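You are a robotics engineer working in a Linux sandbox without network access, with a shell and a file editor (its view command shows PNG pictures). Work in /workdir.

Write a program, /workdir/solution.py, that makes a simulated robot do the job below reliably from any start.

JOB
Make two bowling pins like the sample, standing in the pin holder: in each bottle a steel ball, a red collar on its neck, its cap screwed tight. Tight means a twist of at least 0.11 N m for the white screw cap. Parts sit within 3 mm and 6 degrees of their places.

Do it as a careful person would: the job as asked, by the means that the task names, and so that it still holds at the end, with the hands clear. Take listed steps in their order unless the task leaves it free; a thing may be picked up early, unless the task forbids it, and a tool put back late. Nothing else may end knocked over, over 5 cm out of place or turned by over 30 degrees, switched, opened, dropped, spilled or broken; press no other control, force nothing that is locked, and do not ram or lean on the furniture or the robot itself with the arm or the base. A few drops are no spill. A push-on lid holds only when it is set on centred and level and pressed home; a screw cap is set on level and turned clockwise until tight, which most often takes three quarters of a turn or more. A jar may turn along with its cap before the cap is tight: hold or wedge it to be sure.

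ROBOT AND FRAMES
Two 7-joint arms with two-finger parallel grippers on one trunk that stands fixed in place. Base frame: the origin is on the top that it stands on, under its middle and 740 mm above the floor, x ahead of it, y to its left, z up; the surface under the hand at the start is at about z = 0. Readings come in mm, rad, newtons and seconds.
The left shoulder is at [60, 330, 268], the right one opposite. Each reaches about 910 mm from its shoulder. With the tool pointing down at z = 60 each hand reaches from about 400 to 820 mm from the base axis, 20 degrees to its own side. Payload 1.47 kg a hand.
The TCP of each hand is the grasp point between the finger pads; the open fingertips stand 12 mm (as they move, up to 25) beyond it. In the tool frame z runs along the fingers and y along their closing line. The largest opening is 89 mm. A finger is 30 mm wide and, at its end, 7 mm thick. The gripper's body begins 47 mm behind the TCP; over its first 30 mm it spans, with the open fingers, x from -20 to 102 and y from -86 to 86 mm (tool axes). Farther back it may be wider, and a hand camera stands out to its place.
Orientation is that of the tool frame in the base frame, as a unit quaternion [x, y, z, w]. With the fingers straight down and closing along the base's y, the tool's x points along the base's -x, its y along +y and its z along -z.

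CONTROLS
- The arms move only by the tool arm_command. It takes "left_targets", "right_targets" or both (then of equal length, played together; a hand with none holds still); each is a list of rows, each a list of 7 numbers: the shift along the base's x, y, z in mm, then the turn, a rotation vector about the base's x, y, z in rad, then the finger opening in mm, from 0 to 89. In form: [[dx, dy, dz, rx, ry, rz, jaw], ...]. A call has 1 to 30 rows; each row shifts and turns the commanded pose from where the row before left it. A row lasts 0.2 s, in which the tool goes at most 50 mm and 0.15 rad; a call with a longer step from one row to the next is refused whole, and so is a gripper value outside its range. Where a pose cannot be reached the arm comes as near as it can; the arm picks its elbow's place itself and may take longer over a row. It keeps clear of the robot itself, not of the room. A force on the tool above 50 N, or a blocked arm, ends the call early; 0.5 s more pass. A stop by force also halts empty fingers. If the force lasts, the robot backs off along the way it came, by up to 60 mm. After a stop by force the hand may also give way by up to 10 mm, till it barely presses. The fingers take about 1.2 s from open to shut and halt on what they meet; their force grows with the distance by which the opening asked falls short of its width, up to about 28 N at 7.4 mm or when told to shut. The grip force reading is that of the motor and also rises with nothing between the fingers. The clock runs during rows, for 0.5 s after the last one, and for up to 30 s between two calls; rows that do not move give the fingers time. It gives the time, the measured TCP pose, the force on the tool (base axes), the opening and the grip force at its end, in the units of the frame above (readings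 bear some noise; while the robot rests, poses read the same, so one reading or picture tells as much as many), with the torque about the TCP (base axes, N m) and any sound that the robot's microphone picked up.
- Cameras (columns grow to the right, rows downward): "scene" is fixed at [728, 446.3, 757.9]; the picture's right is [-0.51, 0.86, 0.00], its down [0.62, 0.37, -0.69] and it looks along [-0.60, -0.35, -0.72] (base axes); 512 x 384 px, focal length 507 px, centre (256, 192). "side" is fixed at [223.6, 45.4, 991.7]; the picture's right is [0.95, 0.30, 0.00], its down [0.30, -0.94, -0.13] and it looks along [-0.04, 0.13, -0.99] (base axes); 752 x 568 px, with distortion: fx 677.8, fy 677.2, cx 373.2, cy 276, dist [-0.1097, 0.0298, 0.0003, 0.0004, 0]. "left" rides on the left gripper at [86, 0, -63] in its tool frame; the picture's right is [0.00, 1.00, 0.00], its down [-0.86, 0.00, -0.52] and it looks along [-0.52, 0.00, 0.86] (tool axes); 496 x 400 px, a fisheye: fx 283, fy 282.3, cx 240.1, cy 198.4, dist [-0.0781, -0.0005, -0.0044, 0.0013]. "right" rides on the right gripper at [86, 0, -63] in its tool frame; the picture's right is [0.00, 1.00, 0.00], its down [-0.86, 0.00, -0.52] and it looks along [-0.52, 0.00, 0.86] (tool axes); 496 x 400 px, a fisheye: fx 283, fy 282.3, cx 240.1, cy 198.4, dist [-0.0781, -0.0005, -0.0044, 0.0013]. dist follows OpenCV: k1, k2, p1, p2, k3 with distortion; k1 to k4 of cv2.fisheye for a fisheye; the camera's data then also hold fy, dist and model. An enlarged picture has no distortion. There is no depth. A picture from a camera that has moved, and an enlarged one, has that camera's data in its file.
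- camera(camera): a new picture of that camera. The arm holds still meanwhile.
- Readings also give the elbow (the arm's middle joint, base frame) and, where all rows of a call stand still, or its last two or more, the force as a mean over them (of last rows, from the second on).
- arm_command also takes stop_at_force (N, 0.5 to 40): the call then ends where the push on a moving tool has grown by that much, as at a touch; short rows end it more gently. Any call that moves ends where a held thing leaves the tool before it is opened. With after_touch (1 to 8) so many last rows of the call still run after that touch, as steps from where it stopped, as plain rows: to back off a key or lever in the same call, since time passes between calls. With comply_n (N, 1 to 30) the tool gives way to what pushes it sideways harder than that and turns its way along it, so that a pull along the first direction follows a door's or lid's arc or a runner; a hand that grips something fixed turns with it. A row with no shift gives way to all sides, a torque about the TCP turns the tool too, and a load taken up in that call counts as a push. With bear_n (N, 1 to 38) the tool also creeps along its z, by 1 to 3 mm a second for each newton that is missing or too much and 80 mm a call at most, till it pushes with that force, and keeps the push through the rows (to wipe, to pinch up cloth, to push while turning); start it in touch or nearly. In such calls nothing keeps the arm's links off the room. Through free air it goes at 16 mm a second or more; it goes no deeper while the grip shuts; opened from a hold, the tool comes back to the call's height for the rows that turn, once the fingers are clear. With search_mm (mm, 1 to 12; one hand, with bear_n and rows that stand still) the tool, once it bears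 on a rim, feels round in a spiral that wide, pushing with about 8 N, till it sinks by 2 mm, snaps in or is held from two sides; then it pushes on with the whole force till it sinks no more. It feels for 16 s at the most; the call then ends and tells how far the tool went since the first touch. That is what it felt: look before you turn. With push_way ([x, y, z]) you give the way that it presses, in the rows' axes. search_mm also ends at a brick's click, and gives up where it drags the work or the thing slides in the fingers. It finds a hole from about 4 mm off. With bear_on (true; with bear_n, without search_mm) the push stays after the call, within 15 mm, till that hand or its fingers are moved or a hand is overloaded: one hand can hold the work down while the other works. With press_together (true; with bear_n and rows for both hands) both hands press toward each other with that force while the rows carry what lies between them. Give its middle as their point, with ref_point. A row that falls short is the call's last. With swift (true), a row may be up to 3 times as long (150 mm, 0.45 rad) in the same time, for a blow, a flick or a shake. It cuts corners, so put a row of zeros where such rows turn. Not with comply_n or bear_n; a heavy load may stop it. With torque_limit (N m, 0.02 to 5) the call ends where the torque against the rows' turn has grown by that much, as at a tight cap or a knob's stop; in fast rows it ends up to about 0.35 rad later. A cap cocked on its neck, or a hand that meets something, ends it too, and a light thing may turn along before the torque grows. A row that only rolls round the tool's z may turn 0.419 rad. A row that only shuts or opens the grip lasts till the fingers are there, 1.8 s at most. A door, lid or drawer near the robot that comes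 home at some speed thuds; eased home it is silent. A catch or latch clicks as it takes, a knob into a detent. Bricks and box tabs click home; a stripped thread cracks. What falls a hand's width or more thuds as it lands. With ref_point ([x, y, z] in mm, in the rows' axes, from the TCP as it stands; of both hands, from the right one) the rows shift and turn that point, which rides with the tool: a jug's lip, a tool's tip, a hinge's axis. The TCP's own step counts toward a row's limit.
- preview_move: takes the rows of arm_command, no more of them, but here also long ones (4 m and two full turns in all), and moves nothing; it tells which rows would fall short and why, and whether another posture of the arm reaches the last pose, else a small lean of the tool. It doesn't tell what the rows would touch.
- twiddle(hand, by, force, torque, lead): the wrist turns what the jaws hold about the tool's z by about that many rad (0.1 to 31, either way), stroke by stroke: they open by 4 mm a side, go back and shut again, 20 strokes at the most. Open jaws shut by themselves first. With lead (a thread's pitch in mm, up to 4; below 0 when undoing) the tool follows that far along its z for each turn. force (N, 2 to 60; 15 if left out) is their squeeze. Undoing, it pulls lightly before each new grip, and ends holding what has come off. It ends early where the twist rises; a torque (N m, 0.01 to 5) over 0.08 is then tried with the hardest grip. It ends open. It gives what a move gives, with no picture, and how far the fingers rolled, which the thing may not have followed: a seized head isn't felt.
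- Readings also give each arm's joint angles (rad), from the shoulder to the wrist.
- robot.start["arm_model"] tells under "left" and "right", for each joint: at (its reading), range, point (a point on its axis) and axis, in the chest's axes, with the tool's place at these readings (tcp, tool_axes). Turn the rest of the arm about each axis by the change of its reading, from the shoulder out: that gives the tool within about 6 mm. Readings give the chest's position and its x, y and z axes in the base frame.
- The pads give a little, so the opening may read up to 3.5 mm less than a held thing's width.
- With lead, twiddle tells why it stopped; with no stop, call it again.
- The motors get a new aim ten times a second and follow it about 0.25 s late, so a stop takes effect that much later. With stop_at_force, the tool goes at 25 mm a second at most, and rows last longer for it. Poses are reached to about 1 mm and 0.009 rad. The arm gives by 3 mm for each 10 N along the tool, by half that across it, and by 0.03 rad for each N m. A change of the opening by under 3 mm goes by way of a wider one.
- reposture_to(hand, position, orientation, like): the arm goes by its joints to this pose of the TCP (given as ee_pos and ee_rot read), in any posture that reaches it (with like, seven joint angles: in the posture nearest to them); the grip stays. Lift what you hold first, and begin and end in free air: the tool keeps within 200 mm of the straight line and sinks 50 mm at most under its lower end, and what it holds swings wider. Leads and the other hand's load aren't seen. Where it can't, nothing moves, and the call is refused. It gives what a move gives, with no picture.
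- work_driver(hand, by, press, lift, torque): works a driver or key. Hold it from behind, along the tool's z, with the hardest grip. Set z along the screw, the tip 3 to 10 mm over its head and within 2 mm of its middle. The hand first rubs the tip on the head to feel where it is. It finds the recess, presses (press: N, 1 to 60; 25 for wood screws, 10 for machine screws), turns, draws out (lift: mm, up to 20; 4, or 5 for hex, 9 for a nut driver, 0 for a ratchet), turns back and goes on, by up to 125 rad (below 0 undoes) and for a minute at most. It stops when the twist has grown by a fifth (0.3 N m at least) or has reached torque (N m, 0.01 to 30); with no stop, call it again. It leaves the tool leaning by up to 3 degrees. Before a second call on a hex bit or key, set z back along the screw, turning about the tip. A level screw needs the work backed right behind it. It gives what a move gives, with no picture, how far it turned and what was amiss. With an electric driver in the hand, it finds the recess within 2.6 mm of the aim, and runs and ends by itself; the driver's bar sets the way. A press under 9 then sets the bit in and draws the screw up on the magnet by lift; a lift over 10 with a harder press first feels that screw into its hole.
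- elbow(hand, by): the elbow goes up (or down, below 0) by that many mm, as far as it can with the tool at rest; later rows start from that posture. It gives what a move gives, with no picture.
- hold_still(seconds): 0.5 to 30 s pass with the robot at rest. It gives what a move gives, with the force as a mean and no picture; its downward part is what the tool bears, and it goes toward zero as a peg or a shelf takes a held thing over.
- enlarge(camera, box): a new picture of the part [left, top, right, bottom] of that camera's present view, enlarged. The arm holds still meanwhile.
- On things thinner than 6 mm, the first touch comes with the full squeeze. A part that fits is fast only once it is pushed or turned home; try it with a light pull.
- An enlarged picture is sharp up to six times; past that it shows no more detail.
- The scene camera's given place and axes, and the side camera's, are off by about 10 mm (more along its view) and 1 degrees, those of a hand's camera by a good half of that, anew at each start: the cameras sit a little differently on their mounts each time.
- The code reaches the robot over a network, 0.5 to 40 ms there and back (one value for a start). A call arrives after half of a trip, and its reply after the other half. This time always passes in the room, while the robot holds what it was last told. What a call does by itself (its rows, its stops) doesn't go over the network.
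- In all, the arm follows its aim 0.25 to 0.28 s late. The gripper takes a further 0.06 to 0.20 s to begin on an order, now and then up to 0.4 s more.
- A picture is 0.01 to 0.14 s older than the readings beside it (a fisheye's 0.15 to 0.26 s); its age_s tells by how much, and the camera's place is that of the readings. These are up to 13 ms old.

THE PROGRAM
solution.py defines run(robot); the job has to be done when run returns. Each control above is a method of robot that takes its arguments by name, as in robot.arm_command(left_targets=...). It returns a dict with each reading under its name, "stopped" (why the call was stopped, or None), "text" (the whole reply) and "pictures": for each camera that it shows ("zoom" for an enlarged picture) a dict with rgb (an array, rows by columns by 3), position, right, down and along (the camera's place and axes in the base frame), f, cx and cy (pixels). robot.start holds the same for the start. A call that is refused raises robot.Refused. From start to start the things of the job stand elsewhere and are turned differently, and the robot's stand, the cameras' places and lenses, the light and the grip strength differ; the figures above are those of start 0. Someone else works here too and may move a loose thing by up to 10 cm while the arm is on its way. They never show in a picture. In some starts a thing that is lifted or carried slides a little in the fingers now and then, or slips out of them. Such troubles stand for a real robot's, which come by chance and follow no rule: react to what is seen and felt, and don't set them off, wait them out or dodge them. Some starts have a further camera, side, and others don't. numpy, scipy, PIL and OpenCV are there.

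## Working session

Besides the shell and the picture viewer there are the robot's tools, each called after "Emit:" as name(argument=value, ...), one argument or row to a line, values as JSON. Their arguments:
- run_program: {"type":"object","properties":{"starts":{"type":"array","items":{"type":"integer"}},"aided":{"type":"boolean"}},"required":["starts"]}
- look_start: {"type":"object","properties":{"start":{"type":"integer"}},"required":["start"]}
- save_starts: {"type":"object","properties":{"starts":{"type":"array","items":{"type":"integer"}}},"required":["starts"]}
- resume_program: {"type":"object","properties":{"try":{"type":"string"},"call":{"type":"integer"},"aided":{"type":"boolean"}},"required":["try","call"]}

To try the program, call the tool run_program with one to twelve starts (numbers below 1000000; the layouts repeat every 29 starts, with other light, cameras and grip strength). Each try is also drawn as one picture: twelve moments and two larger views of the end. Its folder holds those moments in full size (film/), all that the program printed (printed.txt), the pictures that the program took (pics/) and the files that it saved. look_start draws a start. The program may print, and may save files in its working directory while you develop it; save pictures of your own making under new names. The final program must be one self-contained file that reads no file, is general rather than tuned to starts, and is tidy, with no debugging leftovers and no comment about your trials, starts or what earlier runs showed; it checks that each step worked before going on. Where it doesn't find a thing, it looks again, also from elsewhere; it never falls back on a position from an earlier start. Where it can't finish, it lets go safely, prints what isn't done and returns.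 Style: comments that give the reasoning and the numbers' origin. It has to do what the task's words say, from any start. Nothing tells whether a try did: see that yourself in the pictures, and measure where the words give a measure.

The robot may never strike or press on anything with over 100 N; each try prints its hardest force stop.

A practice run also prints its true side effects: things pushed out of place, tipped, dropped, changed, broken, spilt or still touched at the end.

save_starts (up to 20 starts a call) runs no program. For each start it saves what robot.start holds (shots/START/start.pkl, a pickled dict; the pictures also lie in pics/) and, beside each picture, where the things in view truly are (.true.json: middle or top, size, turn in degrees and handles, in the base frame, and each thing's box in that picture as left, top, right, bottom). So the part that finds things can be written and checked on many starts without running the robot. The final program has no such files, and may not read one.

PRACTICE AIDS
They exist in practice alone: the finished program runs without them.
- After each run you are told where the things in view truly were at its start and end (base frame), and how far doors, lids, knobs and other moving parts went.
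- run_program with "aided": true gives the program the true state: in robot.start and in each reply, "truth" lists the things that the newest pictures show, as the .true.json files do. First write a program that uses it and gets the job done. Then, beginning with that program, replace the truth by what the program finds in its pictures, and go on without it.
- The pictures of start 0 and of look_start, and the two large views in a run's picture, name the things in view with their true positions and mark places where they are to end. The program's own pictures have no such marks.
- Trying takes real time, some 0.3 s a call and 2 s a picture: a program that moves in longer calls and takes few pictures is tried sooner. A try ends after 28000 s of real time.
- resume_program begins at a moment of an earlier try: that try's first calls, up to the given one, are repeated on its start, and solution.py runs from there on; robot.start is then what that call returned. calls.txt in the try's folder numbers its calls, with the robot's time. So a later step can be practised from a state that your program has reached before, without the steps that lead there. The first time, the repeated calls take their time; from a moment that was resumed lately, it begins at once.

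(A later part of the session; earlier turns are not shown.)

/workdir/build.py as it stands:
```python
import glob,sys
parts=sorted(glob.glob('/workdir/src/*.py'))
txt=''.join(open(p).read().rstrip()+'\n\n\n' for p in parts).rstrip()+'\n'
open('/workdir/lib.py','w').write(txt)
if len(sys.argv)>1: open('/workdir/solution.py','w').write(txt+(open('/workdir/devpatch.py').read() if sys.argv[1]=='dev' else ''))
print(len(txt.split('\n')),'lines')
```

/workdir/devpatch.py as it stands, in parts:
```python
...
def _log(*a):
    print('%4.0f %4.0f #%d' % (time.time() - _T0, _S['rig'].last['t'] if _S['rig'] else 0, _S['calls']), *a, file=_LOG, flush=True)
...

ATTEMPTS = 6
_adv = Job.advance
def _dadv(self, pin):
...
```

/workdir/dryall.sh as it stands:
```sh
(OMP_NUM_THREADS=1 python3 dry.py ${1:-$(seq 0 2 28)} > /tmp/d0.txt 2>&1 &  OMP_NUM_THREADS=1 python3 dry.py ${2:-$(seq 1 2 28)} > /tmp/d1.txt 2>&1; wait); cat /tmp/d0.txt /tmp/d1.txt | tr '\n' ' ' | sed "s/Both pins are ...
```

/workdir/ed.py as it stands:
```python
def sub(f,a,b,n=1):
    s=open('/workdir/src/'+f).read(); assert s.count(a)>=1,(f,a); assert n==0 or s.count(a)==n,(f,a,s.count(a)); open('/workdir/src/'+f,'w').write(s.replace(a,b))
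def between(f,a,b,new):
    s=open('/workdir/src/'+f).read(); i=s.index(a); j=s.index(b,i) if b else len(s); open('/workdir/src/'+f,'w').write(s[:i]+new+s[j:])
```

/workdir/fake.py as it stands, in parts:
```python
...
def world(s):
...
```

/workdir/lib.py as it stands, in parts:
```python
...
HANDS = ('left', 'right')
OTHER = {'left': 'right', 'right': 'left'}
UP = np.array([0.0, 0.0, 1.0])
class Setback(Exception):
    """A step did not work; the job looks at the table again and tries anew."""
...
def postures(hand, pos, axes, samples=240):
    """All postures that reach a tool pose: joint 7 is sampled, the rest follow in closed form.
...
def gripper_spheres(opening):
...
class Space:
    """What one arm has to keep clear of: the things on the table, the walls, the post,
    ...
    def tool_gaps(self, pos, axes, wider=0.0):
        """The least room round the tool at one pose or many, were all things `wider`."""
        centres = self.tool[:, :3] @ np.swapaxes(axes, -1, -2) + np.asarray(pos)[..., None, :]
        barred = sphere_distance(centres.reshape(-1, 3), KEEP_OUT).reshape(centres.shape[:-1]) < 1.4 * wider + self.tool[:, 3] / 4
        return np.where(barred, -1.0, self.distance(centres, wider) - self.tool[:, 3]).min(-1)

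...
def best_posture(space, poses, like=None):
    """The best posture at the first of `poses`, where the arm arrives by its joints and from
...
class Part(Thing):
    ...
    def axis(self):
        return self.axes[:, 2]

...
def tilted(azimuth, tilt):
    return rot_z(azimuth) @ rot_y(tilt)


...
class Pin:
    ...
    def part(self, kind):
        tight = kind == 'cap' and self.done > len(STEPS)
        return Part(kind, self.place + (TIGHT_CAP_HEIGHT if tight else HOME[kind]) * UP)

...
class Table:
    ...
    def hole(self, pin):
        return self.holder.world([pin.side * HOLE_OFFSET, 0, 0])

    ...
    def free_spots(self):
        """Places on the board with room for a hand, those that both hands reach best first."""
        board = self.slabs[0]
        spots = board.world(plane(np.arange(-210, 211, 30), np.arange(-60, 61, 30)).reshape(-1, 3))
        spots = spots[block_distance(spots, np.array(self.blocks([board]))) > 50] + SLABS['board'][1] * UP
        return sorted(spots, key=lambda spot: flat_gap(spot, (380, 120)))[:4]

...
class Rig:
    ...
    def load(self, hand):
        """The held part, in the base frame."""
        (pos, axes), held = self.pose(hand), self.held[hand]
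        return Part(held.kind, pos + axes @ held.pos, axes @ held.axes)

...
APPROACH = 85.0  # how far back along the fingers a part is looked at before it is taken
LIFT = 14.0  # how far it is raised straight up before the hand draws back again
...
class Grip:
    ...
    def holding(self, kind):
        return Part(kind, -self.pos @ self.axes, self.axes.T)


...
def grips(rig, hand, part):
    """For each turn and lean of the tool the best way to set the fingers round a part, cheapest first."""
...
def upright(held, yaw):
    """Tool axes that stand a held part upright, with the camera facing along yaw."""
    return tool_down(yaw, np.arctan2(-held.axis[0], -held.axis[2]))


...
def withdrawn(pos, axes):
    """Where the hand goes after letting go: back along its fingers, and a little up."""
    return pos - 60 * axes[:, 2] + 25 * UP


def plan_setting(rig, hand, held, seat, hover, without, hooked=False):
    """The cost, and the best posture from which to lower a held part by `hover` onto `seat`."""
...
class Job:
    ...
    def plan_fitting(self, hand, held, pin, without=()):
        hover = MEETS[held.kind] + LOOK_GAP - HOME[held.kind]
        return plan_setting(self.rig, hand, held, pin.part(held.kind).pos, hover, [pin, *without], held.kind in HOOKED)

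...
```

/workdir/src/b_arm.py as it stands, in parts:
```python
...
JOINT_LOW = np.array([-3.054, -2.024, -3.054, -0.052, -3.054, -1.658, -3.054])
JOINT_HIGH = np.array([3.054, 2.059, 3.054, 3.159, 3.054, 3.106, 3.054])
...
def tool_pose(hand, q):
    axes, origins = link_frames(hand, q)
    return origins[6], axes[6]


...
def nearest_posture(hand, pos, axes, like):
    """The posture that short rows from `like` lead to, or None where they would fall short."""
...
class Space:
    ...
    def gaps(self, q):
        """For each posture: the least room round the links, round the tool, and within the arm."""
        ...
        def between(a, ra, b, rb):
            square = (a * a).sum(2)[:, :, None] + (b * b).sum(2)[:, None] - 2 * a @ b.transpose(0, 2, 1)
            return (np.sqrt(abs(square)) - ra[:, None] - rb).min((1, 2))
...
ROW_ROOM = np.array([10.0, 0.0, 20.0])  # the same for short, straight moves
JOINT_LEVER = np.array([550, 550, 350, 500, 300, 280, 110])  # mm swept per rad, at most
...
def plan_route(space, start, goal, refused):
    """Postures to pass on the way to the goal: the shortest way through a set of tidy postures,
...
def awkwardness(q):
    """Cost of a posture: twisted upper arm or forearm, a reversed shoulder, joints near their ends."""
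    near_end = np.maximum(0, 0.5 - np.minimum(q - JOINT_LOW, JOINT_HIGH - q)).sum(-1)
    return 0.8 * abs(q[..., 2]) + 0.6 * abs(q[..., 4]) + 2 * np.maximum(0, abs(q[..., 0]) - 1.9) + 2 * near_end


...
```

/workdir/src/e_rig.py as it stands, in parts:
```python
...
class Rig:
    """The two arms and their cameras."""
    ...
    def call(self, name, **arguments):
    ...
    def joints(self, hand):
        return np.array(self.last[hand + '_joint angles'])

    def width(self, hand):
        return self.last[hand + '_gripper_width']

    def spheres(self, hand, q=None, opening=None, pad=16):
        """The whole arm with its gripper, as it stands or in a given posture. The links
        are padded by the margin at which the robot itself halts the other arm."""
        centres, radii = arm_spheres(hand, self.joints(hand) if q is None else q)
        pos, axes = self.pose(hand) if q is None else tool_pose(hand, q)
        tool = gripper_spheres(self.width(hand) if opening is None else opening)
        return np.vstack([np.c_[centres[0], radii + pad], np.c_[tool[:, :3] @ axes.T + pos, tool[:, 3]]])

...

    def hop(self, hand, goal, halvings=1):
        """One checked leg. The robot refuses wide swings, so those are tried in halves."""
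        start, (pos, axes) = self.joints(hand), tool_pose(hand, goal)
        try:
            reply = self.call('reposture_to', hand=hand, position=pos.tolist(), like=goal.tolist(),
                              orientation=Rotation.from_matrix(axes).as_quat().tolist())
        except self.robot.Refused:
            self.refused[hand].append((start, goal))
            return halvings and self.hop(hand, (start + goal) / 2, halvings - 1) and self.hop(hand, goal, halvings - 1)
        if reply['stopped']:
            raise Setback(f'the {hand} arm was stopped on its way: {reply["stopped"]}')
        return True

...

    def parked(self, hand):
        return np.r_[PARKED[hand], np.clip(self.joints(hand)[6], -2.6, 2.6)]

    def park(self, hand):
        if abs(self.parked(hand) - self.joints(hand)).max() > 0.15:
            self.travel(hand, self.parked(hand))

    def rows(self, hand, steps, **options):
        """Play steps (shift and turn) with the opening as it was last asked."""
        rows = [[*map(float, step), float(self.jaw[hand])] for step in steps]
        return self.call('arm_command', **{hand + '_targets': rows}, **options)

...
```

```bash
cd /workdir && cat > /tmp/e.py <<'E'
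from ed import *
between('e_rig.py','    def hop(self, hand','    def parked(self, hand):','''    def hop(self, hand, goal):
        """One checked leg; tells whether the robot made it."""
        start, (pos, axes) = self.joints(hand), tool_pose(hand, goal)
        try:
            reply = self.call('reposture_to', hand=hand, position=pos.tolist(), like=goal.tolist(),
                              orientation=Rotation.from_matrix(axes).as_quat().tolist())
        except self.robot.Refused:
            self.refused[hand].append((start, goal))
            return False
        if reply['stopped']:
            raise Setback(f'the {hand} arm was stopped on its way: {reply["stopped"]}')
        return True

    def steer(self, hand, goal, space):
        """Lead the tool along a leg by rows, if the postures that the arm then takes are free too."""
        taken = [self.joints(hand)]
        count = int((abs(goal - taken[0]) * np.maximum(JOINT_LEVER / 45, 7)).sum()) + 2  # keeps the rows short enough
        pos, axes = tool_pose(hand, np.linspace(taken[0], goal, count))
        for pose in zip(pos[1:], axes[1:]):
            taken.append(nearest_posture(hand, *pose, taken[-1]))
            if taken[-1] is None or (space.gaps(taken[-1]) < ROW_ROOM + 6).any():
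                return False
        steps = np.c_[np.diff(pos, axis=0), Rotation.from_matrix(axes[1:] @ axes[:-1].transpose(0, 2, 1)).as_rotvec()]
        return abs(taken[-1] - goal).max() < 0.6 and not any(
            self.rows(hand, steps[k:k + 30])['stopped'] for k in range(0, len(steps), 30))

    def travel(self, hand, goal):
        """Go to a posture by the joints, along a checked route. The robot refuses wide swings, and
        with a load some short legs too; those are made by rows or in halves."""
        for _ in range(5):
            space = self.space(hand, self.width(hand), self.held[hand], other=self.spheres(OTHER[hand]))
            route = plan_route(space, self.joints(hand), goal, self.refused[hand])
            if route is None:
                break
            if all(self.hop(hand, q) or (self.steer(hand, q, space) or self.hop(hand, (self.joints(hand) + q) / 2))
                   and self.hop(hand, q) for q in route):
                return
        raise Setback(f'no free way for the {hand} arm')

''')
sub('e_rig.py',".max() > 0.15:",".max() > 0.22:")
sub('b_arm.py','''    """Cost of a posture: twisted upper arm or forearm, a reversed shoulder, joints near their ends."""
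    near_end = np.maximum(0, 0.5 - np.minimum(q - JOINT_LOW, JOINT_HIGH - q)).sum(-1)
    return 0.8 * abs(q[..., 2]) + 0.6 * abs(q[..., 4]) + 2 * np.maximum(0, abs(q[..., 0]) - 1.9) + 2 * near_end''','''    """Cost of a posture: twisted upper arm or forearm, a reversed shoulder or wrist, joints near their ends."""
    near_end = np.maximum(0, 0.5 - np.minimum(q - JOINT_LOW, JOINT_HIGH - q)).sum(-1)
    reversed_by = np.maximum(0, abs(q[..., 0]) - 1.9) + 2 * np.maximum(0, abs(q[..., 4]) - 1.7)
    return 0.8 * abs(q[..., 2]) + 0.6 * abs(q[..., 4]) + 2 * reversed_by + 2 * near_end''')
sub('../devpatch.py',"ATTEMPTS = 6\n","""_steer = Rig.steer
def _dsteer(self, hand, goal, space):
    r = _steer(self, hand, goal, space); _log('   STEER', r, np.round(goal, 2), np.round(self.joints(hand), 2)); return r
Rig.steer = _dsteer
ATTEMPTS = 6
""")
E
PYTHONPATH=. python3 /tmp/e.py && python3 build.py dev && time bash dryall.sh
```

```text
1818 lines
0: ok 47+189 23s 2: ok 46+191 19s 4: ok 52+192 26s 6: ok 49+185 28s 8: ok 52+190 30s 10: ok 47+191 20s 12: ok 59+196 22s 14: ok 48+191 25s 16: ok 48+191 21s 18: ok 51+188 18s 20: ok 52+185 21s 22: ok 51+190 17s 24: ok 47+184 16s 26: ok 50+189 19s 28: ok 57+194 19s 1: ok 48+188 24s 3: ok 48+183 24s 5: ok 50+189 21s 7: ok 47+188 26s 9: ok 50+185 28s 11: ok 59+188 23s 13: ok 54+187 22s 15: ok 47+184 24s 17: ok 47+186 21s 19: ok 54+185 25s 21: ok 51+192 20s 23: ok 45+190 17s 25: ok 50+187 16s 27: ok 51+190 20s 
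real	5m23.425s
user	10m24.315s
sys	0m2.793s
```

```bash
cd /workdir && cat > /tmp/e.py <<'E'
from ed import *
sub('e_rig.py',"int((abs(goal - taken[0]) * np.maximum(JOINT_LEVER / 45, 7)).sum()) + 2  # keeps the rows short enough","int(abs(goal - taken[0]) @ np.maximum(JOINT_LEVER / 30, 7)) + 2  # within 50 mm and 0.15 rad a row")
E
PYTHONPATH=. python3 /tmp/e.py && python3 build.py dev && ls STOP EMPTY 2>/dev/null
```

```text
1818 lines
```

Emit:
run_program(
  starts=[57,41,55,49],
  aided=true,
)

```text
start 57: the program ran to its end; ended at 585 s after 334 calls; force stops 0; side effects: none; picture: runs/039_start57/film.png
truly, at the start (base frame, mm): empty white bottle middle [381.0, 169.0, 56.0], turned -90.0 degrees; steel ball middle [388.0, 404.0, 8.0], turned -44.0 degrees; red collar middle [358.0, 485.0, 11.0], turned 124.0 degrees; empty white bottle middle [250.0, 103.0, 62.0], turned 63.0 degrees; steel ball middle [113.0, 192.0, 8.0], turned -90.0 degrees; red collar middle [314.0, 332.0, 11.0], turned 34.0 degrees; white screw cap middle [398.0, 579.0, 10.0], turned -77.0 degrees; white screw cap middle [74.0, 452.0, 10.0], turned 146.0 degrees; red t-shirt middle [298.0, 730.0, 22.0]; folded t-shirt middle [39.0, 700.0, 31.0], turned 91.0 degrees; folded t-shirt middle [40.0, 708.0, 10.0], turned 89.0 degrees; green long-sleeved shirt middle [269.0, -101.0, 26.0]
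truly, at the end (base frame, mm): empty white bottle middle [220.0, 355.0, 68.0], turned -146.0 degrees; steel ball middle [220.0, 355.0, 24.0], turned 40.0 degrees; red collar middle [221.0, 355.0, 101.0], turned -52.0 degrees; empty white bottle middle [222.0, 269.0, 68.0], turned 62.0 degrees; steel ball middle [222.0, 269.0, 24.0], turned -46.0 degrees; red collar middle [223.0, 269.0, 101.0], turned 33.0 degrees; white screw cap middle [220.0, 355.0, 118.0], turned 177.0 degrees; white screw cap middle [222.0, 269.0, 118.0], turned -129.0 degrees; red t-shirt middle [298.0, 730.0, 22.0]; green long-sleeved shirt middle [269.0, -101.0, 26.0]
Both pins are made.

start 41: the program ran to its end; ended at 659 s after 381 calls; force stops 0; side effects: none; picture: runs/039_start41/film.png
truly, at the start (base frame, mm): empty white bottle middle [117.0, 112.0, 56.0], turned -165.0 degrees; steel ball middle [225.0, 475.0, 14.0], turned 85.0 degrees; red collar middle [31.0, 464.0, 5.0], turned -146.0 degrees; empty white bottle middle [84.0, 216.0, 56.0], turned -154.0 degrees; steel ball middle [258.0, 584.0, 8.0], turned 2.0 degrees; red collar middle [113.0, 407.0, 5.0], turned -95.0 degrees; white screw cap middle [379.0, 388.0, 10.0], turned 10.0 degrees; white screw cap middle [326.0, 239.0, 16.0], turned 13.0 degrees; folded t-shirt middle [39.0, 700.0, 31.0], turned 91.0 degrees; green long-sleeved shirt middle [269.0, -101.0, 26.0]; folded t-shirt middle [39.0, 708.0, 10.0], turned 89.0 degrees; pin work board middle [260.0, 310.0, 73.0], turned 90.0 degrees; red t-shirt middle [298.0, 730.0, 22.0]; pin holder middle [220.0, 310.0, 15.0], turned 90.0 degrees
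truly, at the end (base frame, mm): empty white bottle middle [222.0, 269.0, 68.0], turned -171.0 degrees; steel ball middle [222.0, 269.0, 24.0], turned 67.0 degrees; red collar middle [224.0, 353.0, 101.0], turned -176.0 degrees; empty white bottle middle [224.0, 354.0, 68.0], turned -132.0 degrees; steel ball middle [224.0, 354.0, 24.0], turned -150.0 degrees; red collar middle [223.0, 269.0, 101.0], turned 121.0 degrees; white screw cap middle [224.0, 354.0, 118.0], turned 127.0 degrees; white screw cap middle [222.0, 269.0, 118.0], turned -58.0 degrees; red t-shirt middle [298.0, 730.0, 22.0]; green long-sleeved shirt middle [269.0, -101.0, 26.0]
Setback: the collar slipped out of the left hand
Both pins are made.

start 55: the program ran to its end; ended at 618 s after 361 calls; force stops 0; side effects: none; picture: runs/039_start55/film.png
truly, at the start (base frame, mm): empty white bottle middle [382.0, -12.0, 62.0], turned 33.0 degrees; steel ball middle [190.0, 297.0, 8.0], turned -114.0 degrees; red collar middle [341.0, 434.0, 5.0], turned -99.0 degrees; empty white bottle middle [403.0, 147.0, 62.0], turned -171.0 degrees; steel ball middle [352.0, 123.0, 14.0], turned 129.0 degrees; red collar middle [143.0, 182.0, 5.0], turned -105.0 degrees; white screw cap middle [154.0, 71.0, 10.0], turned 70.0 degrees; white screw cap middle [408.0, 368.0, 16.0], turned -18.0 degrees; red t-shirt middle [348.0, 580.0, 22.0]; pin work board middle [310.0, 160.0, 73.0], turned 90.0 degrees; pin holder middle [270.0, 160.0, 15.0], turned 90.0 degrees; green long-sleeved shirt middle [319.0, -251.0, 26.0]; folded t-shirt middle [89.0, 550.0, 31.0], turned 91.0 degrees; folded t-shirt middle [90.0, 558.0, 10.0], turned 89.0 degrees
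truly, at the end (base frame, mm): empty white bottle middle [270.0, 118.0, 68.0], turned -112.0 degrees; steel ball middle [271.0, 204.0, 24.0], turned 140.0 degrees; red collar middle [272.0, 205.0, 101.0], turned -2.0 degrees; empty white bottle middle [271.0, 204.0, 68.0], turned -141.0 degrees; steel ball middle [270.0, 118.0, 24.0], turned 138.0 degrees; red collar middle [269.0, 118.0, 101.0], turned -107.0 degrees; white screw cap middle [270.0, 118.0, 118.0], turned -104.0 degrees; white screw cap middle [271.0, 204.0, 118.0], turned 141.0 degrees; red t-shirt middle [348.0, 580.0, 22.0]; green long-sleeved shirt middle [319.0, -251.0, 26.0]; folded t-shirt middle [89.0, 550.0, 31.0], turned 91.0 degrees; folded t-shirt middle [90.0, 558.0, 10.0], turned 89.0 degrees
Setback: the bottle slipped out of the left hand
Both pins are made.

start 49: the program ran to its end; ended at 338 s after 178 calls; force stops 0; side effects: big pin1 is still touched; picture: runs/039_start49/film.png
truly, at the start (base frame, mm): empty white bottle middle [428.0, 40.0, 19.0], turned -77.0 degrees; steel ball middle [84.0, 135.0, 8.0], turned -62.0 degrees; red collar middle [294.0, 336.0, 11.0], turned 37.0 degrees; empty white bottle middle [415.0, -88.0, 56.0], turned -164.0 degrees; steel ball middle [148.0, -6.0, 8.0], turned -75.0 degrees; red collar middle [57.0, 134.0, 5.0], turned 159.0 degrees; white screw cap middle [140.0, 187.0, 10.0], turned -33.0 degrees; white screw cap middle [402.0, 82.0, 10.0], turned -37.0 degrees; red t-shirt middle [298.0, 530.0, 22.0]; pin work board middle [260.0, 110.0, 73.0], turned 90.0 degrees; pin holder middle [220.0, 110.0, 15.0], turned 90.0 degrees
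truly, at the end (base frame, mm): empty white bottle middle [423.0, -381.0, 317.0], turned 114.0 degrees; steel ball middle [84.0, 135.0, 8.0], turned -62.0 degrees; red collar middle [294.0, 336.0, 11.0], turned 37.0 degrees; empty white bottle middle [221.0, 67.0, 68.0], turned -164.0 degrees; steel ball middle [148.0, -6.0, 8.0], turned -75.0 degrees; red collar middle [57.0, 134.0, 5.0], turned 159.0 degrees; white screw cap middle [140.0, 187.0, 10.0], turned -33.0 degrees; white screw cap middle [402.0, 82.0, 10.0], turned -37.0 degrees; red t-shirt middle [298.0, 530.0, 22.0]; green long-sleeved shirt middle [269.0, -301.0, 26.0]
Setback: no free way for the right arm
Setback: there is no room to put the bottle down
Setback: there is no room to put the bottle down
Setback: there is no room to put the bottle down
Setback: there is no room to put the bottle down
Setback: there is no room to put the bottle down
Setback: there is no room to put the bottle down
Setback: there is no room to put the bottle down
Setback: there is no room to put the bottle down
Setback: there is no room to put the bottle down
Not done for one pin: put the ball in, put the collar in, put the cap in, tighten the cap
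Not done for one pin: put the bottle in, put the ball in, put the collar in, put the cap in, tighten the cap
```

```bash
cd /workdir && cat lg.sh; grep -v "   fit\|  arm \|  rep " runs/039_start49/log.txt | cut -c1-260 | head -50; sed -n '/#36 /,/#62 /p' runs/039_start49/log.txt | cut -c1-200
```

```text
#!/bin/bash
# lg.sh run [from] [to]: the log without the moves
grep -v '^ *[0-9]* *[0-9]* #[0-9]*       \(arm\|rep\)' runs/$1/log.txt | awk '{k=$3 $4 $5 $6 $7; if ($4=="fit" && k==p) {s=$0; next} if (s) print s " (last)"; s=""; p=k; print}' | sed -n "${2:-1},${3:-999}p" | sed "s/('true', /(/; s/  */ /g" | cut -c1-${W:-170}
   0    0 #0 survey 0
  85   34 #23  found [('bot', [415.0, -90.0, 56.0], 0), ('bot', [428.0, 39.0, 20.0], 90), ('cap', [402.0, 81.0, 10.0], 0), ('cap', [140.0, 187.0, 10.0], 0), ('col', [295.0, 336.0, 11.0], 0), ('col', [57.0, 133.0, 5.0], 0), ('bal', [147.0, -7.0, 8.0], 0), ('bal
  85   34 #23 advance pin-1:0
  85   34 #23 take left lean 0 open 60 cost 0.0  ('bottle', [415.0, -90.0, 56.0])
 114   66 #33 fit_in left pin-1:0
 138   82 #44 is_home pin-1:0 bottle left
 140   82 #45 advance pin1:0
 141   82 #45 take right lean -90 open 60 cost 2.2  ('bottle', [428.0, 39.0, 20.0])
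 168  108 #59 fit_in right pin1:0
 170  108 #59 SETBACK in fit_in no free way for the right arm
 170  108 #59 SETBACK in advance no free way for the right arm
 170  108 #59 back_off
 180  115 #61 survey 1
 259  150 #82  found [('cap', [140.0, 187.0, 10.0], 0), ('cap', [402.0, 81.0, 10.0], 0), ('col', [57.0, 133.0, 5.0], 0), ('col', [294.0, 336.0, 11.0], 0), ('bal', [83.0, 135.0, 8.0], 0), ('bal', [148.0, -8.0, 8.0], 0)] [1, 0] [220.  109.3   0. ]
 259  150 #82 set_aside right
 259  150 #82 SETBACK in set_aside there is no room to put the bottle down
 259  150 #82 back_off
 273  162 #83 survey -1
 351  197 #107  found [('cap', [402.0, 81.0, 10.0], 0), ('cap', [140.0, 187.0, 10.0], 0), ('col', [295.0, 336.0, 11.0], 0), ('col', [57.0, 133.0, 5.0], 0), ('bal', [148.0, -7.0, 8.0], 0), ('bal', [82.0, 133.0, 8.0], 0)] [1, 0] [220.  109.3   0. ]
 351  197 #107 set_aside right
 351  197 #107 SETBACK in set_aside there is no room to put the bottle down
 351  197 #107 back_off
 366  208 #108 survey 0
 442  241 #131  found [('cap', [402.0, 81.0, 10.0], 0), ('cap', [140.0, 187.0, 10.0], 0), ('col', [295.0, 335.0, 11.0], 0), ('col', [57.0, 133.0, 5.0], 0), ('bal', [83.0, 135.0, 8.0], 0), ('bal', [148.0, -8.0, 8.0], 0)] [1, 0] [220.  109.3   0. ]
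 442  241 #131 set_aside right
 442  241 #131 SETBACK in set_aside there is no room to put the bottle down
 442  241 #131 back_off
 456  251 #132 survey 1
 545  286 #153  found [('cap', [140.0, 187.0, 10.0], 0), ('cap', [402.0, 81.0, 10.0], 0), ('col', [57.0, 133.0, 5.0], 0), ('col', [294.0, 336.0, 11.0], 0), ('bal', [83.0, 135.0, 8.0], 0), ('bal', [147.0, -8.0, 8.0], 0)] [1, 0] [219.9 109.2   0. ]
 545  286 #153 set_aside right
 545  286 #153 SETBACK in set_aside there is no room to put the bottle down
 545  286 #153 back_off
 560  297 #154 survey -1
 628  326 #177  found [('cap', [402.0, 82.0, 10.0], 0), ('cap', [140.0, 187.0, 10.0], 0), ('col', [295.0, 336.0, 11.0], 0), ('col', [57.0, 133.0, 5.0], 0), ('bal', [147.0, -5.0, 8.0], 0), ('bal', [82.0, 134.0, 8.0], 0)] [1, 0] [220.1 109.2   0. ]
 628  326 #177 set_aside right
 628  326 #177 SETBACK in set_aside there is no room to put the bottle down
 628  326 #177 back_off
 640  338 #178 set_aside right
 640  338 #178 SETBACK in set_aside there is no room to put the bottle down
 640  338 #178 back_off
 640  338 #178 set_aside right
 640  338 #178 SETBACK in set_aside there is no room to put the bottle down
 640  338 #178 back_off
 640  338 #178 set_aside right
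 640  338 #178 SETBACK in set_aside there is no room to put the bottle down
 640  338 #178 back_off
 640  338 #178 set_aside right
 640  338 #178 SETBACK in set_aside there is no room to put the bottle down
 640  338 #178 END
 121   70 #36       arm l 3  [220.1, 68.0, 105.9] F [-0.5, 0.3, -0.5] Tz -0.02 -0.01 w 40.0 q7 -2.112  
 122   71 #37       arm l 2  [221.3, 65.7, 103.6] F [-0.2, 0.8, 0.0] Tz 0.01 -0.01 w 40.0 q7 -2.11  
 124   72 #38       arm l 2  [221.4, 67.0, 102.5] F [-0.4, 0.5, 0.4] Tz 0.03 -0.02 w 40.0 q7 -2.114  
 127   74 #39       arm l 8 {'bear_n': 4.0} [221.7, 67.1, 89.6] F [0.21, -0.51, -0.04] Tz 0.05 -0.03 w 40.0 q7 -2.112  
 130   76 #40       arm l 8 {'bear_n': 4.0} [222.1, 66.8, 86.8] F [0.16, 0.15, 3.29] Tz 0.01 0.01 w 40.0 q7 -2.114  
 134   78 #41       arm l 8 {'bear_n': 4.0} [221.9, 67.2, 86.8] F [-0.12, 0.08, 3.77] Tz -0.01 0.0 w 40.0 q7 -2.114  
 135   80 #42       arm l 1  [221.9, 67.4, 85.9] F [-0.09, -0.07, 0.45] Tz -0.02 0.0 w 54.2 q7 -2.114  
 137   81 #43       arm l 5  [221.0, 65.4, 124.8] F [-0.2, 0.3, -0.6] Tz -0.03 -0.01 w 54.2 q7 -2.112  
 138   82 #44       arm l 3  [220.0, 71.1, 170.8] F [-0.1, 0.1, 0.5] Tz 0.01 -0.02 w 54.2 q7 -2.119  
 138   82 #44 is_home pin-1:0 bottle left
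 140   82 #45    fit inspect<is_home v13 bottle 0.99/366 [221.8  68.2  69.2] moved [0.8 0.5 1.2] tilt 0.4 ('true', [221.0, 67.0, 68.0], 0)
 140   82 #45 advance pin1:0
 141   82 #45 take right lean -90 open 60 cost 2.2  ('bottle', [428.0, 39.0, 20.0])
 146   88 #46       rep l 0  [423.4, 637.2, 287.0] F [-0.8, -0.3, 0.3] Tz -0.02 -0.03 w 54.2 q7 -2.1  
 147   90 #47       arm r 1  [417.7, -383.3, 330.3] F [-0.11, 0.14, -0.05] Tz 0.0 -0.04 w 59.9 q7 2.595  
 151   94 #48       rep r 0  [440.4, 11.0, 112.4] F [0.6, -0.1, -0.5] Tz 0.0 -0.03 w 59.9 q7 0.101  
 153   94 #49    fit measure<take v14 bottle 1.00/178 [428.6  38.9  20. ] moved [ 0.9 -0.3  0. ] tilt 90.0 ('true', [428.0, 40.0, 19.0], 90)
 155   95 #51       arm r 2  [438.3, 15.9, 98.7] F [0.2, 0.6, 0.2] Tz 0.0 0.02 w 59.9 q7 0.087  
 158   99 #52       arm r 17 {'stop_at_force': 6.0} [435.6, 37.5, 31.6] F [0.2, 0.0, -0.8] Tz -0.02 -0.05 w 59.9 q7 0.059  
 159  100 #53       arm r 2  [435.8, 37.3, 31.8] F [0.5, -0.6, -0.9] Tz 0.0 0.0 w 59.9 q7 0.059  
 160  101 #54       arm r 2  [435.4, 35.6, 31.5] F [-0.5, 0.5, -0.6] Tz -0.05 0.02 w 59.9 q7 0.056  
 161  102 #55       arm r 2  [435.5, 35.6, 31.4] F [-0.4, 0.1, 0.2] Tz -0.02 -0.02 w 59.9 q7 0.056  
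 162  103 #56       arm r 2  [434.9, 36.8, 31.6] F [0.1, -0.3, -0.1] Tz -0.01 0.04 w 59.9 q7 0.058  
 163  105 #57       arm r 1  [434.9, 36.8, 31.6] F [-0.01, -0.04, 0.07] Tz 0.01 0.02 w 37.8 q7 0.058  
 166  106 #58       arm r 5 {'stop_at_force': 15} [435.7, 36.8, 45.8] F [-0.1, 0.4, 0.1] Tz -0.04 -0.01 w 37.8 q7 0.077  
 168  108 #59       arm r 4  [440.8, 10.4, 112.1] F [0.1, 0.6, 0.3] Tz 0.01 0.01 w 37.8 q7 0.101  
 168  108 #59 fit_in right pin1:0
 170  108 #59 SETBACK in fit_in no free way for the right arm
 170  108 #59 SETBACK in advance no free way for the right arm
 170  108 #59 back_off
 176  113 #60       arm r 13 {'stop_at_force': 15} [441.3, 11.2, 163.3] F [0.5, -0.1, -0.7] Tz -0.02 0.01 w 37.8 q7 0.162  
 180  115 #61       rep r 0  [417.5, -383.0, 330.6] F [-0.4, 0.3, -0.1] Tz 0.0 -0.02 w 37.8 q7 0.166  
 180  115 #61 survey 1
 184  118 #62       rep r 0  [455.5, 59.5, 289.7] F [1.0, -0.3, 0.2] Tz -0.02 0.03 w 37.8 q7 0.436  
```

```bash
cd /workdir && cat > t44.py <<'E'
from fake import *
t,rig=world(20); t.known=True
R=pickle.load(open('runs/039_start49/readings.pkl','rb')); rig.last=[r for r in R if r['n']==59][0]
t.loose=[p for p in t.loose if p.kind!='bottle']
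for pin in t.pins: pin.place=t.hole(pin)
t.pins[0].done=1; pin=t.pins[1]; hand='right'
pos,axes=rig.pose(hand); p59=[r for r in R if r['n']==57][0]; P=np.array(p59['right_ee_pos']); A=Rotation.from_quat(p59['right_ee_rot']).as_matrix()
B=tilted(np.radians(-77-90),np.pi/2); print(B[:,2],A)
held=Part('bottle',(np.array([428.6,38.9,20])-P)@A,A.T@B); print(held.pos,held.axis); rig.held[hand]=held
job=Job.__new__(Job); job.rig,job.table=rig,t
plan=job.plan_fitting(hand,held,pin); print(plan, tool_pose(hand,plan[1]))
space=rig.space(hand,rig.width(hand),held,other=rig.spheres('left'))
print(rig.joints(hand),space.gaps(rig.joints(hand)),space.gaps(plan[1]))
print(plan_route(space,rig.joints(hand),plan[1],[]))
print(plan_route(space,rig.parked(hand),plan[1],[]))
print(t.free_spots())
for spot in t.free_spots():
    print(plan_setting(rig,hand,held,spot+58*UP,60,()))
E
python3 t44.py
```

```text
[-0.97 -0.22  0.  ] [[ 0.98  0.2  -0.07]
 [ 0.21 -0.93  0.3 ]
 [-0.   -0.31 -0.95]]
[-5.7   0.34 12.09] [-1.    0.01 -0.  ]Traceback (most recent call last):
  File "/workdir/t44.py", line 11, in <module>
    plan=job.plan_fitting(hand,held,pin); print(plan, tool_pose(hand,plan[1]))
                                                                     ~~~~^^^
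TypeError: 'NoneType' object is not subscriptable
```

```bash
cd /workdir && sed -i 's/-77-90/-77+90/' t44.py && python3 t44.py
```

```text
[0.97 0.22 0.  ] [[ 0.98  0.2  -0.07]
 [ 0.21 -0.93  0.3 ]
 [-0.   -0.31 -0.95]]
[-5.7   0.34 12.09] [ 1.   -0.01  0.  ]Traceback (most recent call last):
  File "/workdir/t44.py", line 11, in <module>
    plan=job.plan_fitting(hand,held,pin); print(plan, tool_pose(hand,plan[1]))
                                                                     ~~~~^^^
TypeError: 'NoneType' object is not subscriptable
```

```bash
cd /workdir && python3 - <<'E'
s=open('t44.py').read()
s=s[:s.index('plan=job.plan_fitting')]+'''
seat=pin.part('bottle').pos
for hand in HANDS:
  space=rig.space(hand,54,without=[pin])
  for yaw in np.radians(np.arange(0,360,15)):
    axes=upright(held,yaw); pos=seat-axes@held.pos; g=space.tool_gaps(pos,axes)
    way=[(pos+44*UP,axes),(pos,axes),(withdrawn(pos,axes),axes)]
    q=postures(hand,*way[0]); f=best_posture(space,way)
    if g>0: print(hand,round(np.degrees(yaw)),'gap %.0f'%g,len(q),space.gaps(q).max(0) if len(q) else '',f and (round(f[0],1),f[1][0]))
'''
open('t45.py','w').write(s)
E
python3 t45.py
```

```text
[0.97 0.22 0.  ] [[ 0.98  0.2  -0.07]
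 [ 0.21 -0.93  0.3 ]
 [-0.   -0.31 -0.95]]
[-5.7   0.34 12.09] [ 1.   -0.01  0.  ]
left 0 gap 3 192 [ 73.31  28.65 131.48] (0.7, array([-0.33,  0.88,  0.73,  2.02,  0.17,  1.86, -2.54]))
left 15 gap 3 198 [ 74.89  32.56 131.47] (0.8, array([-0.54,  0.83,  0.77,  2.16,  0.26,  1.73, -2.54]))
left 180 gap 7 245 [ 3.51 29.28 73.28] None
left 195 gap 6 225 [-7.89 24.55 91.48] None
left 345 gap 3 190 [ 58.25  24.1  131.48] (0.6, array([-0.17,  0.94,  0.74,  1.9 ,  0.06,  1.99, -2.54]))
right 0 gap 3 98 [ 73.31  28.65 131.34] (0.7, array([ 0.66,  1.18,  0.25,  1.12,  0.85,  2.03, -2.36]))
right 15 gap 3 0  None
right 180 gap 7 190 [ 49.7   29.28 131.48] (3.5, array([ 0.93,  1.14,  1.04,  1.96, -2.01,  2.39,  2.59]))
right 195 gap 6 201 [ -6.19  24.55 131.46] None
right 345 gap 3 98 [ 58.25  24.1  131.45] (0.7, array([ 0.7 ,  0.95,  0.07,  1.5 ,  1.09,  1.88, -2.52]))
```

```bash
cd /workdir && cat > t46.py <<'E'
from fake import *
t,rig=world(20); t.known=True
R=pickle.load(open('runs/039_start49/readings.pkl','rb')); rig.last=[r for r in R if r['n']==44][0]
print([(p.kind,p.pos.round(),p.axis.round(2)) for p in t.loose if p.kind=='bottle'])
t.loose=[p for p in t.loose if p.kind!='bottle']
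part=Part('bottle',[428,39,20],tilted(np.radians(13),np.pi/2)); t.loose.append(part)
for pin in t.pins: pin.place=t.hole(pin)
t.pins[0].done=1; pin=t.pins[1]
job=Job.__new__(Job); job.rig,job.table=rig,t
for hand in HANDS:
    for grip in grips(rig,hand,part):
        pos,axes=grip.on(part); way = [pos - APPROACH * axes[:, 2], pos - APPROACH / 2 * axes[:, 2], pos, pos + LIFT * UP]
        found = best_posture(rig.space(hand, grip.opening, without=[part]), [(at, axes) for at in way], rig.joints(hand))
        on=job.plan_fitting(hand,grip.holding('bottle'),pin,[part])
        print(hand,'lean %.0f cost %.1f open %.0f'%(np.degrees(grip.lean),grip.cost,grip.opening),axes[:,2].round(2),found and round(found[0],1),on and (round(on[0],1),on[1].round(1)))
E
python3 t46.py; python3 vz.py 2 039_start49:14,13 >/dev/null
```

```text
[('bottle', array([428.,  41.,  20.]), array([-0.97, -0.22,  0.  ])), ('bottle', array([415., -88.,  56.]), array([0., 0., 1.]))]
left lean -90 cost 2.2 open 60 [-0.07  0.3  -0.95] 0.8 None
left lean -90 cost 3.4 open 50 [-0. -0. -1.] 0.6 None
left lean -75 cost 4.9 open 50 [-0.25 -0.06 -0.97] 0.8 (1.4, array([-0.5,  0.7,  0.9,  2.2,  0.1,  1.7, -2.5]))
left lean -60 cost 5.1 open 50 [-0.49 -0.11 -0.87] 1.0 (1.4, array([ 0.5,  0.2, -0. ,  2.3,  0.4,  1.6, -2.9]))
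right lean -90 cost 2.2 open 60 [-0.07  0.3  -0.95] 0.9 (4.0, array([ 1. ,  1.1,  1. ,  2. , -1.9,  2.3,  2.6]))
right lean -90 cost 3.4 open 50 [-0. -0. -1.] 0.6 (4.0, array([ 1. ,  1.1,  1. ,  2. , -1.9,  2.3,  2.6]))
right lean -75 cost 4.9 open 50 [-0.25 -0.06 -0.97] 0.7 (1.7, array([ 0.8,  1. ,  0. ,  1.3,  0.9,  1.9, -2.5]))
right lean -60 cost 5.1 open 50 [-0.49 -0.11 -0.87] 0.8 (1.4, array([ 1.7,  0.4, -0.1,  2.1, -1.2,  1.2,  2.4]))
```

View /workdir/v/m.png

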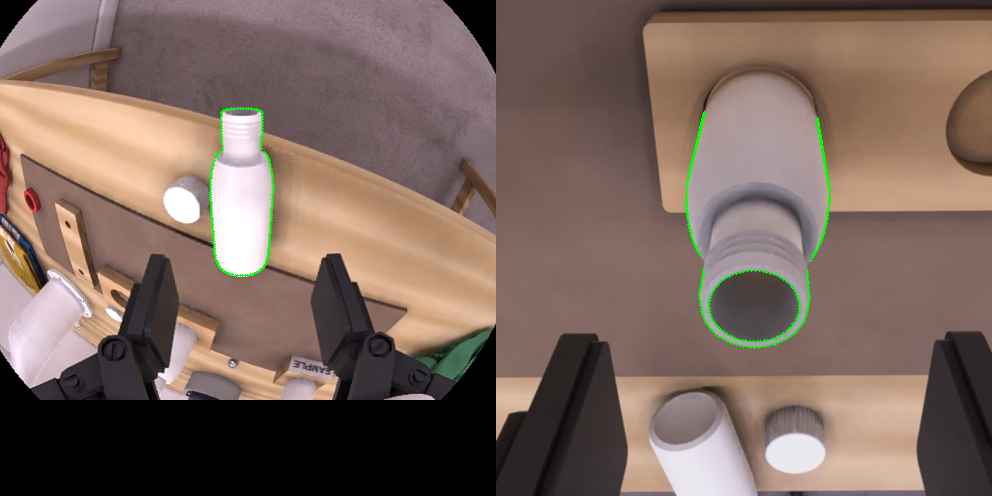

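```bash
cd /workdir && for r in 41 55; do grep -B9 -A5 "LOST" runs/039_start$r/log.txt | cut -c1-250; grep "found" runs/039_start$r/log.txt | cut -c1-330; done; grep -h "STEER\|REFUSED" runs/039*/log.txt | cut -c1-200
```

```text
 367  242 #151       rep l 0  [69.5, 490.6, 103.9] F [-0.5, -0.2, -0.8] Tz -0.01 -0.04 w 56.9 q7 2.569  
 369  242 #152    fit measure<take v28 collar 1.00/104 [ 30.9 463.5   5. ] moved [-1.5 -0.4  0. ] tilt 0.0 ('true', [31.0, 464.0, 5.0], 0)
 371  243 #154       arm l 3  [52.9, 479.3, 74.1] F [0.2, -0.7, 0.1] Tz -0.01 -0.01 w 56.9 q7 2.574  
 373  246 #155       arm l 12 {'stop_at_force': 6.0} [35.7, 466.7, 31.9] F [0.3, -0.4, 0.6] Tz -0.01 0.0 w 56.9 q7 2.639  
 374  247 #156       arm l 2  [33.9, 466.1, 30.2] F [-0.1, 0.2, -0.6] Tz -0.01 -0.04 w 56.9 q7 2.639  
 375  248 #157       arm l 1  [33.9, 466.2, 30.2] F [-0.25, -0.21, 0.0] Tz -0.02 -0.01 w 35.5 q7 2.639  
 377  250 #158       arm l 5 {'stop_at_force': 15} [33.9, 465.3, 45.8] F [-0.1, -0.1, -0.2] Tz 0.01 -0.03 w 35.5 q7 2.59  
 379  251 #159       arm l 4  [69.0, 492.0, 104.1] F [-0.6, -0.1, -0.7] Tz -0.02 0.0 w 35.5 q7 2.574  
 379  251 #159 fit_in left pin1:2
 382  253 #160    LOST stopped (left hand): the held thing left the tool; the commanded pose is now the measured one -0.136, -0.403, -0.012, 2.143, -0.003, 1.4, -0.525]
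right_elbow: [-6.4, -319.8, 557.3]
chest position: [0.0, -0.2, 268.1]
chest axes: [[1.0, -0.0002, 0.0001], [0.0002, 1.0, 0.0001], [-0.0001, -0.0001, 1.0]]
stopped (left hand): the held thing left the tool; the commanded pose is now the measured one
 382  253 #160 SETBACK in fit_in the collar slipped out of the left hand
  82   32 #24  found [('bot', [85.0, 216.0, 56.0], 0), ('bot', [117.0, 112.0, 56.0], 0), ('cap', [380.0, 387.0, 10.0], 0), ('cap', [327.0, 239.0, 16.0], 0), ('col', [32.0, 464.0, 5.0], 0), ('col', [114.0, 407.0, 5.0], 0), ('bal', [259.0, 586.0, 8.0], 0), ('bal', [225.0, 474.0, 14.0], 0)] [0, 0] [220.6 309.7   0. ]
 312  206 #129    REFUSED reposture_to it found no way there; nothing moved [ 1.  -0.5  0.1  2.5 -0.3  1.8  2.6] from [ 0.4  0.8 -1.6  2.1  0.4  1.9  2.5]
 450  295 #184  found [('cap', [380.0, 387.0, 10.0], 0), ('cap', [327.0, 238.0, 16.0], 0), ('col', [84.0, 497.0, 5.0], 0)] [3, 2] [220.9 309.7   0. ]
 478  319 #197    REFUSED reposture_to it found no way there; nothing moved [ 1.6  1.  -2.4  2.3  0.7  1.9 -2.6] from [-1.2 -0.7 -0.4  2.9 -0.2  1.1 -2.7]
  84   33 #23 take left lean 0 open 60 cost 0.0  ('bottle', [382.0, -14.0, 62.0])
  95   51 #24       arm l 1  [320.1, 249.7, 289.8] F [-0.06, 0.08, 0.31] Tz -0.01 0.01 w 60.2 q7 -2.573  
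  97   53 #25       rep l 0  [382.5, -14.3, 164.8] F [0.1, -0.4, 0.9] Tz -0.02 0.02 w 60.2 q7 -2.018  
 100   53 #26    fit measure<take v11 bottle 0.98/191 [383.5 -11.8  62. ] moved [1.2 2.1 0. ] tilt 0.0 ('true', [382.0, -12.0, 62.0], 0)
 101   54 #28       arm l 2  [383.4, -11.4, 150.2] F [0.8, -0.6, -0.2] Tz 0.01 0.03 w 60.2 q7 -2.012  
 104   58 #29       arm l 17 {'stop_at_force': 6.0} [383.3, -11.0, 81.2] F [-0.2, -0.1, 0.8] Tz -0.02 0.01 w 60.2 q7 -1.997  
 105   59 #30       arm l 2  [383.0, -12.2, 80.3] F [-0.8, 0.1, 0.0] Tz -0.02 0.01 w 60.2 q7 -1.995  
 107   61 #31       arm l 1  [383.5, -12.4, 80.2] F [0.18, 0.04, 0.06] Tz -0.02 0.0 w 40.0 q7 -1.995  
 109   62 #32       arm l 5 {'stop_at_force': 15} [383.6, -11.1, 93.6] F [0.7, 0.3, 0.1] Tz -0.02 0.04 w 40.0 q7 -1.998  
 111   64 #33    LOST None dth: 89.0
right_gripper_force: 0.0
right_joint angles: [-0.168, -0.4, 0.017, 2.14, 0.005, 1.398, 2.599]
right_elbow: [-2.6, -317.1, 559.2]
left joints allow a turn about the tool's z of: [1.047, -5.061]
chest position: [0.0, 0.0, 268.1]
  83   33 #23  found [('bot', [382.0, -14.0, 62.0], 0), ('bot', [404.0, 145.0, 62.0], 0), ('cap', [154.0, 70.0, 10.0], 0), ('cap', [410.0, 367.0, 16.0], 0), ('col', [143.0, 181.0, 5.0], 0), ('col', [343.0, 433.0, 5.0], 0), ('bal', [190.0, 296.0, 8.0], 0), ('bal', [353.0, 121.0, 14.0], 0)] [0, 0] [270.4 158.5   0. ]
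 178  105 #57  found [('bot', [404.0, 145.0, 62.0], 0), ('bot', [389.0, -95.0, 26.0], 90), ('cap', [154.0, 70.0, 10.0], 0), ('cap', [409.0, 367.0, 16.0], 0), ('col', [342.0, 433.0, 5.0], 0), ('col', [143.0, 181.0, 5.0], 0), ('bal', [190.0, 297.0, 8.0], 0), ('bal', [353.0, 121.0, 14.0], 0)] [0, 0] [270.3 158.7   0. ]
 208  137 #70    REFUSED reposture_to it found no way there; nothing moved [ 0.6  0.7  0.   1.8  1.1  1.6 -2.5] from [0.4 0.1 0.1 2.3 0.4 0.7 1.7]
 312  206 #129    REFUSED reposture_to it found no way there; nothing moved [ 1.  -0.5  0.1  2.5 -0.3  1.8  2.6] from [ 0.4  0.8 -1.6  2.1  0.4  1.9  2.5]
 313  206 #129    STEER False [ 1.  -0.5  0.1  2.5 -0.3  1.8  2.6] [ 0.4  0.8 -1.6  2.1  0.4  1.9  2.5]
 478  319 #197    REFUSED reposture_to it found no way there; nothing moved [ 1.6  1.  -2.4  2.3  0.7  1.9 -2.6] from [-1.2 -0.7 -0.4  2.9 -0.2  1.1 -2.7]
 479  319 #197    STEER False [ 1.6  1.  -2.4  2.3  0.7  1.9 -2.6] [-1.2 -0.7 -0.4  2.9 -0.2  1.1 -2.7]
 208  137 #70    REFUSED reposture_to it found no way there; nothing moved [ 0.6  0.7  0.   1.8  1.1  1.6 -2.5] from [0.4 0.1 0.1 2.3 0.4 0.7 1.7]
 208  137 #70    STEER False [ 0.6  0.7  0.   1.8  1.1  1.6 -2.5] [0.4 0.1 0.1 2.3 0.4 0.7 1.7]
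 382  258 #156    REFUSED reposture_to it found no way there; nothing moved [ 1.8  1.3 -2.6  2.9  0.7  1.8 -2.8] from [0.2 0.1 0.  1.7 0.  1.3 1.6]
 383  258 #156    STEER False [ 1.8  1.3 -2.6  2.9  0.7  1.8 -2.8] [0.2 0.1 0.  1.7 0.  1.3 1.6]
 389  262 #158    REFUSED reposture_to it found no way there; nothing moved [ 1.8  1.3 -2.6  2.9  0.7  1.8 -2.8] from [ 1.   0.7 -1.3  2.3  0.3  1.5 -0.6]
```

```bash
cd /workdir && cat > t47.py <<'E'
from ds import *
for d in sorted(glob.glob('/workdir/runs/03[012689]*')):
    if not os.path.exists(d+'/readings.pkl'): continue
    R=pickle.load(open(d+'/readings.pkl','rb')); out=[]
    for l in open(d+'/log.txt'):
        m=re.search(r'#(\d+) +REFUSED reposture_to (.*) \[(.*)\] from \[(.*)\]',l)
        if m:
            g,f=(np.array(x.split(),float) for x in m.groups()[2:]); a=[r for r in R if r['n']<int(m[1])][-1]
            h=min(HANDS,key=lambda h:abs(a[h+'_joint angles']-f).max()); q=np.array(a[h+'_joint angles'])
            count = int(abs(g - q) @ np.maximum(JOINT_LEVER / 30, 7)) + 2
            pos,axes=tool_pose(h,np.linspace(q,g,count)); sp=Space(h,gripper_spheres(40),[],np.zeros((0,4)),(-170,900)); why=''
            for pose in zip(pos[1:],axes[1:]):
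                q=nearest_posture(h,*pose,q)
                if q is None: why='lost'; break
                if (sp.gaps(q)<ROW_ROOM+6).any(): why='gap'; break
            out.append(why or '%.1f'%abs(q-g).max())
    if out: print(d[-11:],out)
E
python3 t47.py
```

```text
030_start12 ['2.5', '1.3', '1.3', 'lost', '0.9', 'lost']
/030_start8 ['0.4']
/031_start2 ['0.4']
031_start20 ['0.5']
036_start11 ['gap']
036_start14 ['0.1']
/036_start2 ['0.4']
038_start86 ['0.4', '0.1', 'gap', 'gap', '0.1', '0.0', '0.1', '0.1', '0.2', '0.0', '2.8', 'gap', '0.9', 'gap', '1.1', 'gap', '0.8', 'lost', '1.1', 'lost', '1.1', 'gap', '1.1', 'gap', '0.8', '1.9']
039_start41 ['gap', '2.5']
039_start55 ['0.8']
039_start57 ['gap', 'gap']
```

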